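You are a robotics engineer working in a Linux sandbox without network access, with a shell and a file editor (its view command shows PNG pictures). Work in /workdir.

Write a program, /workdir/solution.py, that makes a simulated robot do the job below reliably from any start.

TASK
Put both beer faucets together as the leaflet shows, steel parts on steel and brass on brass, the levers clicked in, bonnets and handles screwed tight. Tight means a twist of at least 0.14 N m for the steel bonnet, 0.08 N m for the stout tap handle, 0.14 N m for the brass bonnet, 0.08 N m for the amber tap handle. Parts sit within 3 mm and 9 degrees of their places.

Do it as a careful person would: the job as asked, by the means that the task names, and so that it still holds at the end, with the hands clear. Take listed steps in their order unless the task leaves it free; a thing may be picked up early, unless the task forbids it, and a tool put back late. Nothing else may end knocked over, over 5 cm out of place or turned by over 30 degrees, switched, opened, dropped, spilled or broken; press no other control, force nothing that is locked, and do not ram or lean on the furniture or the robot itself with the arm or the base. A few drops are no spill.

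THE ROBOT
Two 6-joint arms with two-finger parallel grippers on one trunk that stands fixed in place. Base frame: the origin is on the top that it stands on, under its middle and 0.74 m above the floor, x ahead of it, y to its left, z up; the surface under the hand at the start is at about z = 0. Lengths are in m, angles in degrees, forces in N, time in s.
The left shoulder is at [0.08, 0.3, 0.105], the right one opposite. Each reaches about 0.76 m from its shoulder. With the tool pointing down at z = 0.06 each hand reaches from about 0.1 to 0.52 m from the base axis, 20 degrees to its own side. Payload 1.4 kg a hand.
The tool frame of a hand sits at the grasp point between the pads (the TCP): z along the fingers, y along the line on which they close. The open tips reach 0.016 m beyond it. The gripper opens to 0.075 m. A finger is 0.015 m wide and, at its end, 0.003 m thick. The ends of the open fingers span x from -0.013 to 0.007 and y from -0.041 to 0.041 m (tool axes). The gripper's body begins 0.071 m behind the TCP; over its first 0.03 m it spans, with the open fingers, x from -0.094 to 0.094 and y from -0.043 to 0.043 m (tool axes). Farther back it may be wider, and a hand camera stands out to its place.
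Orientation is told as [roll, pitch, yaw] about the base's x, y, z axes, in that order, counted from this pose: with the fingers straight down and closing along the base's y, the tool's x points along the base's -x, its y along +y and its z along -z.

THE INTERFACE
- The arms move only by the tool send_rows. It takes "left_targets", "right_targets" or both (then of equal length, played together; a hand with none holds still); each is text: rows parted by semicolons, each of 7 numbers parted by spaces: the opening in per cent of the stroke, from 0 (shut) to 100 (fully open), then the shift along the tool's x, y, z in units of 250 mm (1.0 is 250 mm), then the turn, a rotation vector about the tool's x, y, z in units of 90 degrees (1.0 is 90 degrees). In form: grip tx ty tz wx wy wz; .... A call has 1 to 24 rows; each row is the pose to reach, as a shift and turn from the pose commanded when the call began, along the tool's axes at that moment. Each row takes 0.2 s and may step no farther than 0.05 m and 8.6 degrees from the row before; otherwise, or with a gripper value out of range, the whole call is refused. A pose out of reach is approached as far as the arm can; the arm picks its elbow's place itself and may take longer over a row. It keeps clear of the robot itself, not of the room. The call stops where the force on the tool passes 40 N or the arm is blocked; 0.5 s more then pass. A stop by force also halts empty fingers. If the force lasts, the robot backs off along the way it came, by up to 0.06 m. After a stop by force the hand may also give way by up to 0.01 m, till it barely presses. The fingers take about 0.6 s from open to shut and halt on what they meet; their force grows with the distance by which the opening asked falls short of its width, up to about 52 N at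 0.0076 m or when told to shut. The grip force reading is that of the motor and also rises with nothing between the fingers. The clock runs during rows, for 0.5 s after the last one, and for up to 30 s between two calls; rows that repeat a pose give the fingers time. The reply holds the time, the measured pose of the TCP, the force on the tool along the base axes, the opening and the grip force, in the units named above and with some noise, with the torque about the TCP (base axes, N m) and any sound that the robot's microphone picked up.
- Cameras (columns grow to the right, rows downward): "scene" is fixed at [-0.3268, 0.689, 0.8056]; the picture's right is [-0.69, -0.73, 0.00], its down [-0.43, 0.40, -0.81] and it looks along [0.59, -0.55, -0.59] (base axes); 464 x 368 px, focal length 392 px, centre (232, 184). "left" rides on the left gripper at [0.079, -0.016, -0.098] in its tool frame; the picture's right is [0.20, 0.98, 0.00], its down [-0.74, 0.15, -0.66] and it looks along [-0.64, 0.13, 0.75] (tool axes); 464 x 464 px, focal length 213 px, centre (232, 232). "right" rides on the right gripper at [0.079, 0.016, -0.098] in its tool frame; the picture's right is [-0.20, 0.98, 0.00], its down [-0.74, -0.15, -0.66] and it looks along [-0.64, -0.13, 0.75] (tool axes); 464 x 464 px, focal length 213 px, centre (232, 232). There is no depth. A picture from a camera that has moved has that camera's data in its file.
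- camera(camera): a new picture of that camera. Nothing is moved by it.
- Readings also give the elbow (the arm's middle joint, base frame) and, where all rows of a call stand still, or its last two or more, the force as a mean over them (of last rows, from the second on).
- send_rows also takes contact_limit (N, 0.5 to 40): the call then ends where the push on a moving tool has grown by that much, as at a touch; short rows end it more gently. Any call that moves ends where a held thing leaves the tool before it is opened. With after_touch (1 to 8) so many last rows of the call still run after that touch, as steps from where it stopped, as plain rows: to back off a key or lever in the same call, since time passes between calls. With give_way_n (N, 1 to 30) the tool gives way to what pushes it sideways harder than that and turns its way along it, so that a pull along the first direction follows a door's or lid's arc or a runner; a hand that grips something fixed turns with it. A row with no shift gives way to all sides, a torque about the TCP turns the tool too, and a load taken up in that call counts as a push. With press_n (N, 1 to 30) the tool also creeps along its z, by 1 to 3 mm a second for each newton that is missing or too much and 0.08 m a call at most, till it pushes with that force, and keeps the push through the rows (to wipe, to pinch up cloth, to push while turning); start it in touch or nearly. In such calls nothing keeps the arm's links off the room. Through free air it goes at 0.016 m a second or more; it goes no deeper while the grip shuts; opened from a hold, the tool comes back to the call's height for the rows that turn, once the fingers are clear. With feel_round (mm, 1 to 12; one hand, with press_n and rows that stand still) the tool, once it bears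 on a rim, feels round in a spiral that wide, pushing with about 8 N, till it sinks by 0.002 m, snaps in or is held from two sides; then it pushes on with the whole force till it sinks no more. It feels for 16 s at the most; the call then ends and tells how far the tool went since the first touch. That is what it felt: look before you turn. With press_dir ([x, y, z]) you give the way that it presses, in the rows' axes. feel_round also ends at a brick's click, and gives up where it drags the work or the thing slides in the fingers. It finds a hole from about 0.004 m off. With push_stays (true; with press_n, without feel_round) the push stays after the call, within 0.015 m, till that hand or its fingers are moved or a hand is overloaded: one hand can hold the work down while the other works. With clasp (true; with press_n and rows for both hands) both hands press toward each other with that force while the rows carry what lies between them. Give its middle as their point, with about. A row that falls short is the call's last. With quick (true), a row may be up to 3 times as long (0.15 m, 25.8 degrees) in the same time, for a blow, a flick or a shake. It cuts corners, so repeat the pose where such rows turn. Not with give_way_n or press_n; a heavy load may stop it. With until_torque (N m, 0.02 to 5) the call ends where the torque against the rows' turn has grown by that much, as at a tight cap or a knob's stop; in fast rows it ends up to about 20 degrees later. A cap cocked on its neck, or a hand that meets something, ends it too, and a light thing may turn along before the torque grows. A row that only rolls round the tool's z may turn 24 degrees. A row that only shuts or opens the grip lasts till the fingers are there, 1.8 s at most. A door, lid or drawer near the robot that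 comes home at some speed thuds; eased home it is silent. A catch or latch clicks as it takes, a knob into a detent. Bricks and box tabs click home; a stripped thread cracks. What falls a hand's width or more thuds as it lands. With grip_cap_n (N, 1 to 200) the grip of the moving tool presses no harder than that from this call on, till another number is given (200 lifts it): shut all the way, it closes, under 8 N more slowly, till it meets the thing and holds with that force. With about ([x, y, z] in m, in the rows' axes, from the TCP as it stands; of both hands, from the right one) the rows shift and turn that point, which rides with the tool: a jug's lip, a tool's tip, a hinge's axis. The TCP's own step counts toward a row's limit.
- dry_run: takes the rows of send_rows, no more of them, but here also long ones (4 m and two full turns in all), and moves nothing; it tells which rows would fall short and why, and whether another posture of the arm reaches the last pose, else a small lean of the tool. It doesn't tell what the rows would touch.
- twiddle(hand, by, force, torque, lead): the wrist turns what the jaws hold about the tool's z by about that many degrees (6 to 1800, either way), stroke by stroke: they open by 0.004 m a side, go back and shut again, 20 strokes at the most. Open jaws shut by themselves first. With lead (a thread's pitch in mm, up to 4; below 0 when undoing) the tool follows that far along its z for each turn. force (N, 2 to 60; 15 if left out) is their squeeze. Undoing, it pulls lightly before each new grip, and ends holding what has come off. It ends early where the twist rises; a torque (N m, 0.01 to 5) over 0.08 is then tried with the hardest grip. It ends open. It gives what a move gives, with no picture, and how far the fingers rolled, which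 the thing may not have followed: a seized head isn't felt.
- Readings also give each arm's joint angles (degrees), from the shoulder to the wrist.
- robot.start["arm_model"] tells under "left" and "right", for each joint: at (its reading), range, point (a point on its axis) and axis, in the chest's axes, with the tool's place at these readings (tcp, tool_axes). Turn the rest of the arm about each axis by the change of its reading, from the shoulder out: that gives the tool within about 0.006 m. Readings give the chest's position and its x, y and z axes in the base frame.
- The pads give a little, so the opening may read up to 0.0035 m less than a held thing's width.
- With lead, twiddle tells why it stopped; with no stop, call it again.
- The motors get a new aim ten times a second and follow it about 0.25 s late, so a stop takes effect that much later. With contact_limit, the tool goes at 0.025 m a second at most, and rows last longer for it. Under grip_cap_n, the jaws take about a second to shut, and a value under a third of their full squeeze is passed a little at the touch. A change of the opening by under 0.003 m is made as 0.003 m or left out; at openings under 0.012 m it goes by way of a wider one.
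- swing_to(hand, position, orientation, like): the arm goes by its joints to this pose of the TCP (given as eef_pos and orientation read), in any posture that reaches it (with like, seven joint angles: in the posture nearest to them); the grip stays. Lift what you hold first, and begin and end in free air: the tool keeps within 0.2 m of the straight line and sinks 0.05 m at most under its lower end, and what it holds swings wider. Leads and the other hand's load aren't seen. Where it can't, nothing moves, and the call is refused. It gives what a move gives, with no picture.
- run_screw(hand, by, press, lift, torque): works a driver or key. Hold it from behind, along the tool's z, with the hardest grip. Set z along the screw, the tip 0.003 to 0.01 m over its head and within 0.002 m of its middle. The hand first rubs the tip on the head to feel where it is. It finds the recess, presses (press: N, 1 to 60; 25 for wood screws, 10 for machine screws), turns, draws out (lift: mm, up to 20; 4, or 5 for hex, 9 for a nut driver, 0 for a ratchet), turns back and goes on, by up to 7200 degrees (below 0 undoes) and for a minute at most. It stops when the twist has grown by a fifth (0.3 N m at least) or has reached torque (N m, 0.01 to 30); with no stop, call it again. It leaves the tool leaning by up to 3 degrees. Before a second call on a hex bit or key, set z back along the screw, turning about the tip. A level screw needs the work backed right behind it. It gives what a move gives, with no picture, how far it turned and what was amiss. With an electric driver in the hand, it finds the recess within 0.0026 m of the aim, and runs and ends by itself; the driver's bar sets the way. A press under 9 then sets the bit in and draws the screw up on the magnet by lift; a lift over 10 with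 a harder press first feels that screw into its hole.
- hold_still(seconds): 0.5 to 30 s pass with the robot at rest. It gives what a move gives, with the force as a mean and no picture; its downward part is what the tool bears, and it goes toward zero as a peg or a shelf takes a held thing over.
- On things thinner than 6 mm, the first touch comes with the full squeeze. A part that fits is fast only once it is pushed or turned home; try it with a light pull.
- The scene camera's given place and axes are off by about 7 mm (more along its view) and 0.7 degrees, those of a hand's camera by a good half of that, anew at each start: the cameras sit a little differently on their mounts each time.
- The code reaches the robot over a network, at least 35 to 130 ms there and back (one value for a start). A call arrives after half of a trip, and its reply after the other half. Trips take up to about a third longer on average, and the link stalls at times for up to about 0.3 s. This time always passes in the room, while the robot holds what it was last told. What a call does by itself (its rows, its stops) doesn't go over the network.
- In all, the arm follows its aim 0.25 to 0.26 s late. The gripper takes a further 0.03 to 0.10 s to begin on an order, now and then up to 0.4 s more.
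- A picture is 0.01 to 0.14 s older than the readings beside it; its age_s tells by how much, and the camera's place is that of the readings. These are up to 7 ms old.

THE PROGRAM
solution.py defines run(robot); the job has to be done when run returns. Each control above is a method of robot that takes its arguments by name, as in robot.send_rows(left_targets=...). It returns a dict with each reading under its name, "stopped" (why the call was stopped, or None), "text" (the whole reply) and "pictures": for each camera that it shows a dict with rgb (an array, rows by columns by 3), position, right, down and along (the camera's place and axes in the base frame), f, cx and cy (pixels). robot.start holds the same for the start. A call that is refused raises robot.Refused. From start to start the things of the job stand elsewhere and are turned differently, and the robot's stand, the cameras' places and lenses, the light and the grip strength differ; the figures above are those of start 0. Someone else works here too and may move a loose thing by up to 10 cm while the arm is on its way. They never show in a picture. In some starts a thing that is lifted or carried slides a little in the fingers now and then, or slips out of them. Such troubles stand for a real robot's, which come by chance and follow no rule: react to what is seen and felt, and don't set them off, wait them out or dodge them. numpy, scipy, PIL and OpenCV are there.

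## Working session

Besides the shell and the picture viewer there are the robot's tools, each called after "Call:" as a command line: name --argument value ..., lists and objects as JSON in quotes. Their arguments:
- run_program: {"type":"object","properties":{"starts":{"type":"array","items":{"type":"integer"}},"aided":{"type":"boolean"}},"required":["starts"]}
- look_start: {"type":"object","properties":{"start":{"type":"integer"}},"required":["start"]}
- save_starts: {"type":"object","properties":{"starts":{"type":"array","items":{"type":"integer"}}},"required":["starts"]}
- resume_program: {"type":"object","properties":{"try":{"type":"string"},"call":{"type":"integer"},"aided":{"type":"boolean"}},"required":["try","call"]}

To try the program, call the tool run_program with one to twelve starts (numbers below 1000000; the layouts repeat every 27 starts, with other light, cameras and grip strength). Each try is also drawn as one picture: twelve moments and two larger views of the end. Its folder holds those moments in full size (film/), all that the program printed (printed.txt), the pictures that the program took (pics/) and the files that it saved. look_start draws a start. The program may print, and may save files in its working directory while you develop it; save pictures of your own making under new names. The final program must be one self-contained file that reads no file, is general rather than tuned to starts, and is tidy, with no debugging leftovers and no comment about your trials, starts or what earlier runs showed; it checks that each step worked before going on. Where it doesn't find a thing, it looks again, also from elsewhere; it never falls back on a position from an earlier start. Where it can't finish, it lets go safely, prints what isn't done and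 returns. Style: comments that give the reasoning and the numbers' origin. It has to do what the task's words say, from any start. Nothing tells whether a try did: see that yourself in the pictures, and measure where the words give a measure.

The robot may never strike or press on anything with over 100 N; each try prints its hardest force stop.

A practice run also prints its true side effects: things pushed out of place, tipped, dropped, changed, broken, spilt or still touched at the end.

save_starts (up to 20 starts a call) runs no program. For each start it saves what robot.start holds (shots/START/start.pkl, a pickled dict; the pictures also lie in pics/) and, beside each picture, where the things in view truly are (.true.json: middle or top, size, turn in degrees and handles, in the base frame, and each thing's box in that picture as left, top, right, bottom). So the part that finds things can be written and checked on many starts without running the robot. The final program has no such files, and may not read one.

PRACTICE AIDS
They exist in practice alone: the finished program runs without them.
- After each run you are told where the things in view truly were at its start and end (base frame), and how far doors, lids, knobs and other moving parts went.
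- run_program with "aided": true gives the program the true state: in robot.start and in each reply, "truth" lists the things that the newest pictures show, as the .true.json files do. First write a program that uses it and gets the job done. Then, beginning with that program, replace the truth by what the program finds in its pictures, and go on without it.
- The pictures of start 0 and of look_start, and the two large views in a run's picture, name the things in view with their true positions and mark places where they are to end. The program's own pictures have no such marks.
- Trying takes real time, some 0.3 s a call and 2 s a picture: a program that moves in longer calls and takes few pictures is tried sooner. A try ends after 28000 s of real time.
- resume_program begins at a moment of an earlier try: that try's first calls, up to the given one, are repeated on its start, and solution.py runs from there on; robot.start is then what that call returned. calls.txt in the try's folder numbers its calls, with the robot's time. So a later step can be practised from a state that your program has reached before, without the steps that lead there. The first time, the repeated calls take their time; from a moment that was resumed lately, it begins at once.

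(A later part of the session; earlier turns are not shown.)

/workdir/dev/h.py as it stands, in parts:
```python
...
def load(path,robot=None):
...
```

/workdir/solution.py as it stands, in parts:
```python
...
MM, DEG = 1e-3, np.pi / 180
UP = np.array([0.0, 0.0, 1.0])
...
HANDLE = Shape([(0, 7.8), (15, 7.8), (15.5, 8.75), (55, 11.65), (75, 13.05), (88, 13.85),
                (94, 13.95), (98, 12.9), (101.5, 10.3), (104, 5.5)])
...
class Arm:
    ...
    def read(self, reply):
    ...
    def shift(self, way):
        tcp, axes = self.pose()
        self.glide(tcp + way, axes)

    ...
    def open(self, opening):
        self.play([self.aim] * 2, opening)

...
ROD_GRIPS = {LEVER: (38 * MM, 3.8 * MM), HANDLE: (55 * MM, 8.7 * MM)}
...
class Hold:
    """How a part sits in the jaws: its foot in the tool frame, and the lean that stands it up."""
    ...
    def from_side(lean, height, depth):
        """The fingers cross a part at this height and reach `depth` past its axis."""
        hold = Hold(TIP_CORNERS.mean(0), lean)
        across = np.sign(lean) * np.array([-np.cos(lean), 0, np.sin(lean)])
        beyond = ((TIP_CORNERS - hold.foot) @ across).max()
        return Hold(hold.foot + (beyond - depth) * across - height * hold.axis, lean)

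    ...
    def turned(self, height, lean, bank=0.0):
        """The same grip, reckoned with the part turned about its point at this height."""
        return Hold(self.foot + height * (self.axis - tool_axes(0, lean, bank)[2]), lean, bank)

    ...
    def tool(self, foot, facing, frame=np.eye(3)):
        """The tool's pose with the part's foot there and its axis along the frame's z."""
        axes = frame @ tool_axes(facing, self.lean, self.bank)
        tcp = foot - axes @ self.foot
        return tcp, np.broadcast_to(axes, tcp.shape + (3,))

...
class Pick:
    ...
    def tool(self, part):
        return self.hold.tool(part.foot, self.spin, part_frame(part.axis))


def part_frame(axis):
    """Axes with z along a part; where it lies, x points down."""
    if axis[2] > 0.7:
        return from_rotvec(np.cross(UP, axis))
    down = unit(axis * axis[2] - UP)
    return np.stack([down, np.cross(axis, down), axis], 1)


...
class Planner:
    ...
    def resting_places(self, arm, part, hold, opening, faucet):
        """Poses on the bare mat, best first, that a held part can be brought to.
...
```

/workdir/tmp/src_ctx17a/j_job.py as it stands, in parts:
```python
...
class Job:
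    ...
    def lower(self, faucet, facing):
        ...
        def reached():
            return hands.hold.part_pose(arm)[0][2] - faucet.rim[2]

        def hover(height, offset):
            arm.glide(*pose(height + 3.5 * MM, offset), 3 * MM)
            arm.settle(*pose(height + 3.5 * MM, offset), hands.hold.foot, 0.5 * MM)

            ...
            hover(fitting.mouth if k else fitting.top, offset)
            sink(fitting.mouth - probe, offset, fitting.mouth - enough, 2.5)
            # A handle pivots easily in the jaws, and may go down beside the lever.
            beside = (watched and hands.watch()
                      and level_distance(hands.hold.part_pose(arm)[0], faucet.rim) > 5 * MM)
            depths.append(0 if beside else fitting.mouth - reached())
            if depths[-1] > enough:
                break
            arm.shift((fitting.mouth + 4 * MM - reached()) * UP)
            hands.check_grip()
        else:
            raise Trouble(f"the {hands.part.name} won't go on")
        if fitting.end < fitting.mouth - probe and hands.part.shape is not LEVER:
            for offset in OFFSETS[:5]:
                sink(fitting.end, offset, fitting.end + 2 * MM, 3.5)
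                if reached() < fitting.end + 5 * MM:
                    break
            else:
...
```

View /workdir/tmp/m134.png

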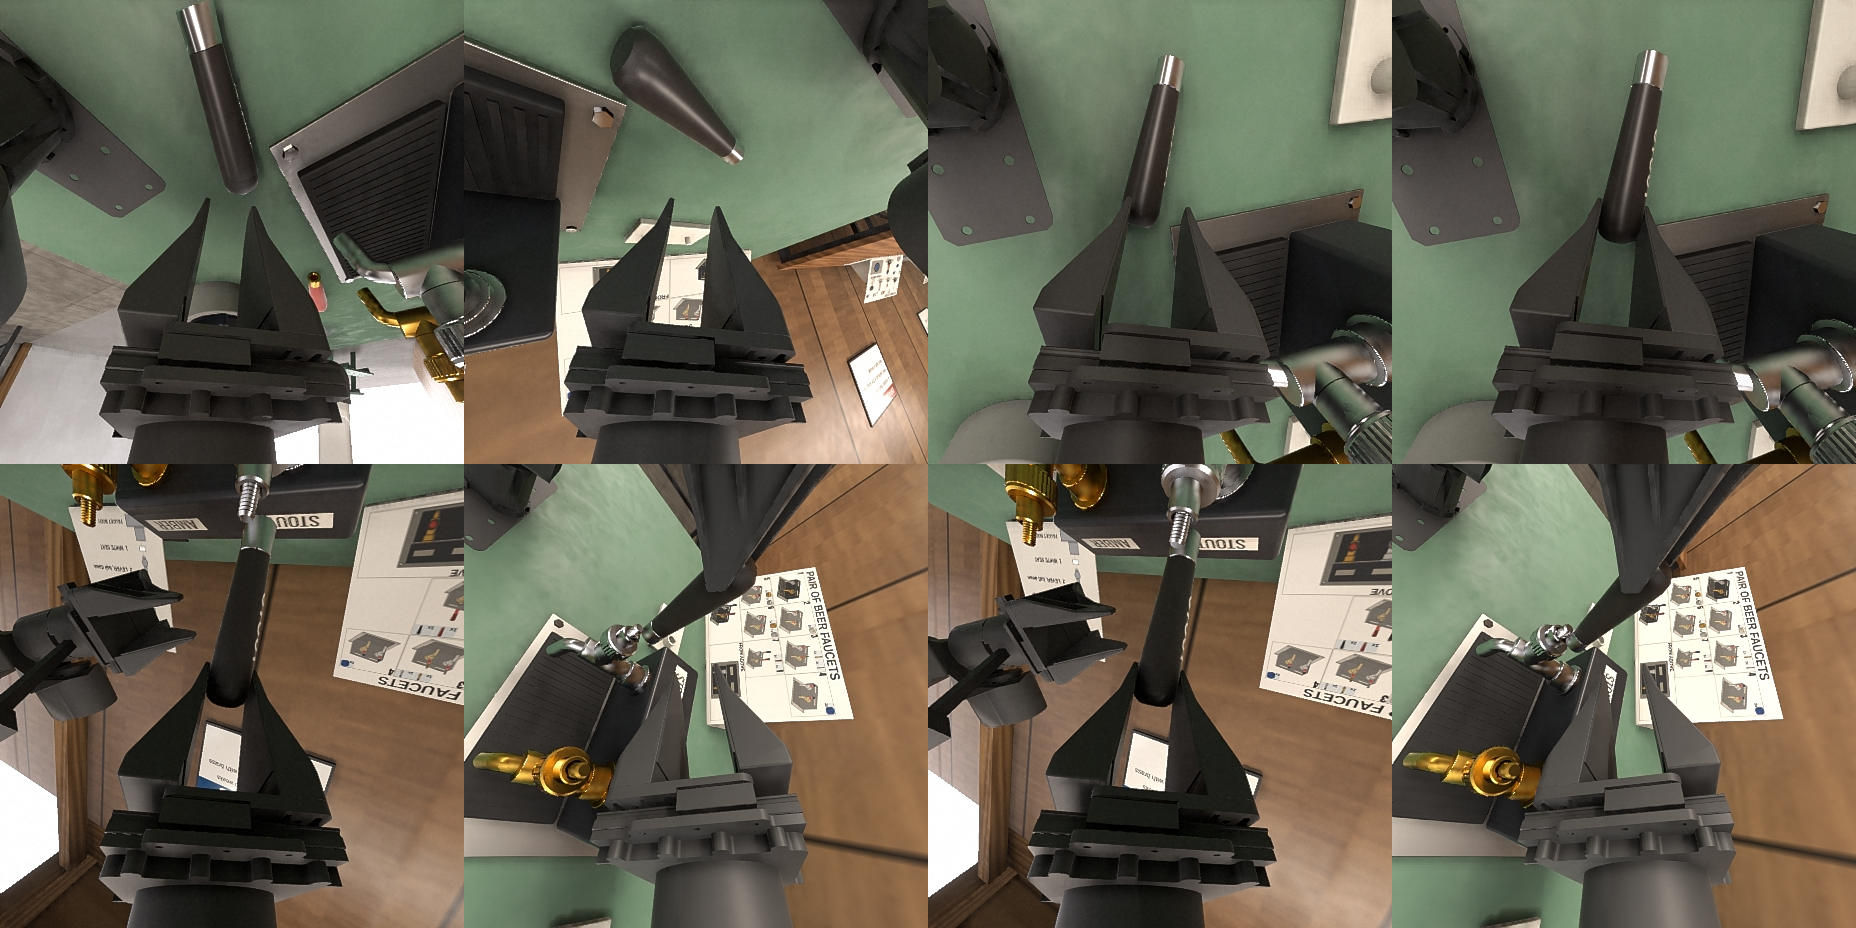

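```bash
cd /workdir && python3 - <<'E'
p='src/j_job.py'; s=open(p).read()
old='''            arm.shift((fitting.mouth + 4 * MM - reached()) * UP)
'''
new='''            arm.shift((fitting.mouth + (14 if beside else 4) * MM - reached()) * UP)
            if beside:
                # Cross the lever's top with room to spare: caught on it, the handle would pivot.
                hover(fitting.mouth + 10 * MM, offset)
'''
assert s.count(old)==1; open(p,'w').write(s.replace(old,new))
E
cat > dev/an33.py <<'E'
import time
exec(open('/workdir/dev/lib.py').read())
if 'load' not in globals() or True: exec(open('/workdir/dev/h.py').read())
job=load('/workdir/runs/092_start91/ck12.pkl')[0]
hands=job.hands; arm=job.arms[1]; part=[p for p in job.scene.parts if p.shape is HANDLE or p.name=='stout handle'][0]
base=Hold.from_side(64*DEG,*ROD_GRIPS[HANDLE])
for L in (64,45,30,20,5,-25,150):
    real=base.turned(ROD_GRIPS[HANDLE][0],L*DEG,3*DEG); lean=real.lean
    end=0.0 if abs(lean)<90*DEG else part.shape.length
    holds=[real]+[real.turned(end,s) for s in np.linspace(lean,np.copysign(90*DEG,lean),7)[1:]]
    t=time.time()
    for k,h in enumerate(holds):
        pl=next(hands.planner.resting_places(arm,part,h,0.04,None),None)
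        if pl is not None:
            tcp,axes=h.tool(pl[0],pl[2],part_frame(pl[1])); f=tcp+axes@real.foot; a=axes@real.axis
            print(L,'hold',k,'slope %.0f'%(np.arcsin(a[2])/DEG),'foot z %.1f top z %.1f mid z %.1f'%(f[2]/MM,(f+a*.104)[2]/MM,(f+a*.052)[2]/MM),'%.1fs'%(time.time()-t)); break
    else: print(L,'none')
E
timeout 60 python3 dev/an33.py 2>&1 | tail -n 12; python3 dev/final.py; diff tmp/final_093.py solution.py
```

```text
64 hold 0 slope 3 foot z 9.0 top z 14.4 mid z 11.7 0.0s
45 hold 1 slope 10 foot z 9.0 top z 27.9 mid z 18.5 0.3s
30 hold 2 slope 23 foot z 9.0 top z 49.6 mid z 29.3 0.5s
20 hold 2 slope 26 foot z 9.0 top z 55.1 mid z 32.0 0.5s
5 hold 3 slope 45 foot z 9.0 top z 83.1 mid z 46.0 0.7s
-25 hold 1 slope 14 foot z 9.0 top z 33.8 mid z 21.4 0.4s
150 hold 2 slope -17 foot z 44.8 top z 14.4 mid z 29.6 0.8s
2612,2613c2612,2622
<         arm, part, hold, opening = self.arm, self.part, self.hold, self.width + 13 * MM
<         for foot, axis, spin in self.planner.resting_places(arm, part, hold, opening, faucet):
---
>         arm, part, holds, opening = self.arm, self.part, [self.hold], self.width + 13 * MM
>         if part.is_rod:
>             # A rod that has pivoted till it points along the fingers can't be laid flat. Then its
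>             # lower end is set on the mat, at the least slope, and the other end sinks by itself.
>             lean = self.hold.lean
>             lower_end = 0.0 if abs(lean) < 90 * DEG else part.shape.length
>             leans = np.linspace(lean, np.copysign(90 * DEG, lean), 7)[1:]
>             holds += [self.hold.turned(lower_end, squarer) for squarer in leans]
>         places = ((hold, *place) for hold in holds
>                   for place in self.planner.resting_places(arm, part, hold, opening, faucet))
>         for hold, foot, axis, spin in places:
2814c2823,2826
<             arm.shift((fitting.mouth + 4 * MM - reached()) * UP)
---
>             arm.shift((fitting.mouth + (14 if beside else 4) * MM - reached()) * UP)
>             if beside:
>                 # Cross the lever's top with room to spare: caught on it, the handle would pivot.
>                 hover(fitting.mouth + 10 * MM, offset)
```

Call:
run_program --starts '[134,107,102,105]' --aided false

```text
start 134: the program ran to its end; ended at 2330 s after 1430 calls; force stops 0; side effects: none; picture: runs/097_start134/film.png
truly, at the start (base frame, m): lever seat middle [0.431, 0.134, 0.005], turned -1.0 degrees; lever seat middle [0.439, -0.265, 0.005], turned 163.0 degrees; steel bonnet middle [0.509, 0.012, 0.009], turned -34.0 degrees; brass lever middle [0.182, 0.125, 0.011], turned -84.0 degrees; brass bonnet middle [0.268, 0.345, 0.009], turned -106.0 degrees; amber tap handle middle [0.141, -0.075, 0.011], turned -6.0 degrees; drying board middle [0.36, 0.305, 0.014], turned -90.0 degrees; drying board middle [0.36, -0.205, 0.014], turned -90.0 degrees; faucet parts card middle [0.556, -0.32, 0.142], turned -94.0 degrees; leaflet middle [0.574, 0.388, 0.133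], turned -77.0 degrees
truly, at the end (base frame, m): steel collar middle [0.235, 0.111, 0.147], turned 109.0 degrees; brass collar middle [0.235, -0.01, 0.147], turned 97.0 degrees; steel bonnet middle [0.235, 0.11, 0.132], turned -40.0 degrees; stout tap handle middle [0.235, 0.111, 0.207], turned -45.0 degrees; brass bonnet middle [0.235, -0.01, 0.132], turned 172.0 degrees; amber tap handle middle [0.234, -0.01, 0.207], turned 7.0 degrees; drying board middle [0.36, 0.305, 0.014], turned -90.0 degrees; faucet parts card middle [0.556, -0.32, 0.142], turned -94.0 degrees; drying board middle [0.36, -0.205, 0.014], turned -90.0 degrees; leaflet middle [0.574, 0.388, 0.133], turned -77.0 degrees
Mishap: the second seat isn't where it was seen.
Mishap: the steel lever wasn't in the jaws (13.6 mm).
The steel faucet is put together.
The brass faucet is put together.

start 107: the program ran to its end; ended at 2354 s after 1446 calls; force stops 0; side effects: none; picture: runs/097_start107/film.png
truly, at the start (base frame, m): lever seat middle [0.431, 0.134, 0.005], turned -1.0 degrees; lever seat middle [0.439, -0.265, 0.005], turned 163.0 degrees; steel bonnet middle [0.509, 0.012, 0.009], turned -34.0 degrees; brass lever middle [0.182, 0.125, 0.011], turned -84.0 degrees; brass bonnet middle [0.268, 0.345, 0.009], turned -106.0 degrees; amber tap handle middle [0.141, -0.075, 0.011], turned -6.0 degrees; drying board middle [0.36, 0.305, 0.014], turned -90.0 degrees; drying board middle [0.36, -0.205, 0.014], turned -90.0 degrees; faucet parts card middle [0.556, -0.32, 0.142], turned -94.0 degrees; leaflet middle [0.574, 0.388, 0.133], turned -77.0 degrees
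truly, at the end (base frame, m): steel collar middle [0.235, 0.111, 0.147], turned 107.0 degrees; brass collar middle [0.235, -0.01, 0.147], turned 72.0 degrees; steel bonnet middle [0.235, 0.11, 0.132], turned -41.0 degrees; stout tap handle middle [0.236, 0.11, 0.207], turned -35.0 degrees; brass bonnet middle [0.235, -0.01, 0.132], turned 179.0 degrees; amber tap handle middle [0.234, -0.01, 0.207], turned 3.0 degrees; drying board middle [0.36, 0.305, 0.014], turned -90.0 degrees; faucet parts card middle [0.556, -0.32, 0.142], turned -94.0 degrees; drying board middle [0.36, -0.205, 0.014], turned -90.0 degrees; leaflet middle [0.574, 0.388, 0.133], turned -77.0 degrees
Mishap: the steel lever wasn't in the jaws (14.2 mm).
Mishap: the steel lever wasn't in the jaws (13.9 mm).
The steel faucet is put together.
The brass faucet is put together.

start 102: the program ran to its end; ended at 5802 s after 3387 calls; force stops 0; side effects: none; picture: runs/097_start102/film.png
truly, at the start (base frame, m): bearing cup middle [0.011, 0.108, 0.006], turned -163.0 degrees; steel collar middle [0.112, 0.376, 0.007], turned 97.0 degrees; bearing cup middle [0.187, -0.298, 0.006], turned -159.0 degrees; brass collar middle [-0.049, -0.262, 0.007], turned -43.0 degrees; steel lever middle [0.098, -0.062, 0.016], turned -146.0 degrees; steel bonnet middle [0.261, -0.316, 0.009], turned -115.0 degrees; stout tap handle middle [0.325, 0.222, 0.011], turned -51.0 degrees; brass lever middle [0.32, 0.288, 0.007], turned 83.0 degrees; brass bonnet middle [-0.035, 0.333, 0.009], turned -18.0 degrees; amber tap handle middle [0.313, -0.199, 0.011], turned 3.0 degrees; leaflet middle [0.479, 0.421, 0.133], turned -72.0 degrees; drying board middle [0.24, -0.185, 0.014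], turned -70.0 degrees; drying board middle [0.25, 0.286, 0.014], turned -86.0 degrees; faucet parts card middle [0.499, -0.237, 0.142], turned -113.0 degrees
truly, at the end (base frame, m): bearing cup middle [0.135, 0.11, 0.129], turned -141.0 degrees; steel collar middle [0.112, 0.376, 0.007], turned 97.0 degrees; brass collar middle [0.135, -0.009, 0.147], turned 55.0 degrees; steel lever middle [0.135, 0.11, 0.136], turned -125.0 degrees; steel bonnet middle [0.6, -0.025, 0.016], turned -172.0 degrees; stout tap handle middle [0.247, 0.455, 0.011], turned 65.0 degrees; brass lever middle [0.135, -0.01, 0.137], turned -65.0 degrees; brass bonnet middle [0.135, -0.01, 0.132], turned -60.0 degrees; amber tap handle middle [0.135, -0.01, 0.207], turned -50.0 degrees; faucet parts card middle [0.499, -0.237, 0.142], turned -113.0 degrees; leaflet middle [0.479, 0.421, 0.133], turned -72.0 degrees; drying board middle [0.25, 0.286, 0.014], turned -86.0 degrees; drying board middle [0.239, -0.185, 0.014], turned -70.0 degrees
Mishap: the steel lever slipped out.
Mishap: the amber handle was moved.
Mishap: the second cup isn't where it was seen.
Mishap: the steel bonnet slipped out.
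Mishap: the steel bonnet can't be found.
Mishap: the steel bonnet can't be found.
Mishap: the steel bonnet can't be found.
Mishap: the steel bonnet can't be found.
Mishap: the steel bonnet can't be found.
Mishap: the steel bonnet can't be found.
Mishap: the steel bonnet can't be found.
Mishap: the steel bonnet can't be found.
Mishap: the steel bonnet can't be found.
Not done on the steel faucet: bonnet, collar, handle.
The brass faucet is put together.

start 105: the program ran to its end; ended at 2817 s after 1654 calls; force stops 0; side effects: none; picture: runs/097_start105/film.png
truly, at the start (base frame, m): lever seat middle [0.406, 0.362, 0.005], turned 2.0 degrees; bearing cup middle [0.259, 0.32, 0.006], turned 151.0 degrees; steel collar middle [0.306, 0.326, 0.007], turned 47.0 degrees; bearing cup middle [0.3, -0.155, 0.006], turned 91.0 degrees; brass collar middle [0.493, 0.126, 0.007], turned -78.0 degrees; steel bonnet middle [0.102, 0.104, 0.009], turned -165.0 degrees; stout tap handle middle [0.454, 0.403, 0.011], turned 35.0 degrees; brass lever middle [0.576, 0.196, 0.007], turned 51.0 degrees; brass bonnet middle [0.337, 0.515, 0.009], turned 68.0 degrees; amber tap handle middle [0.132, 0.043, 0.011], turned 60.0 degrees; faucet parts card middle [0.44, -0.221, 0.142], turned -151.0 degrees; drying board middle [0.612, 0.315, 0.014], turned -135.0 degrees
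truly, at the end (base frame, m): steel collar middle [0.386, 0.265, 0.147], turned -56.0 degrees; brass collar middle [0.301, 0.18, 0.147], turned -60.0 degrees; steel bonnet middle [0.385, 0.265, 0.132], turned -65.0 degrees; stout tap handle middle [0.385, 0.266, 0.207], turned -10.0 degrees; brass bonnet middle [0.301, 0.18, 0.132], turned 1.0 degrees; amber tap handle middle [0.3, 0.181, 0.207], turned 75.0 degrees; faucet parts card middle [0.438, -0.22, 0.142], turned -152.0 degrees; drying board middle [0.612, 0.315, 0.014], turned -135.0 degrees
Mishap: the steel collar isn't where it was seen.
Mishap: the steel collar isn't where it was seen.
Mishap: the steel collar is where no hand can get at it.
The steel faucet is put together.
The brass faucet is put together.
```

```bash
cd /workdir && cmp solution.py runs/097_start102/solution.py && echo "solution.py is the version last run" && python3 -m py_compile solution.py && echo compiles; cat runs/097_start102/printed.txt | uniq -c
```

```text
solution.py is the version last run
compiles
      1 Mishap: the steel lever slipped out.
      1 Mishap: the amber handle was moved.
      1 Mishap: the second cup isn't where it was seen.
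      1 Mishap: the steel bonnet slipped out.
      9 Mishap: the steel bonnet can't be found.
      1 Not done on the steel faucet: bonnet, collar, handle.
      1 The brass faucet is put together.
```

View /workdir/runs/097_start102/film.png

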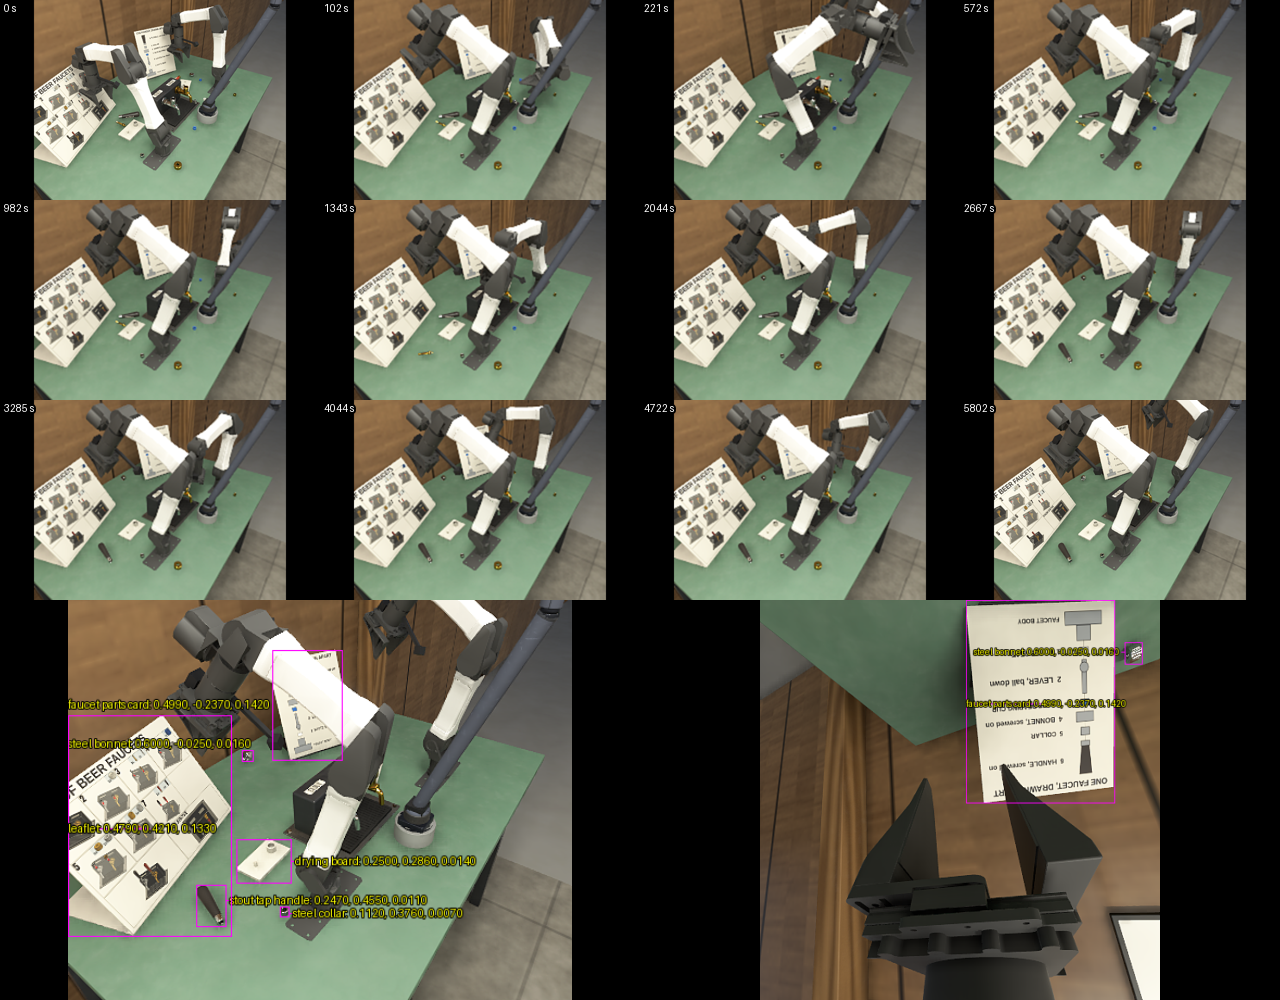

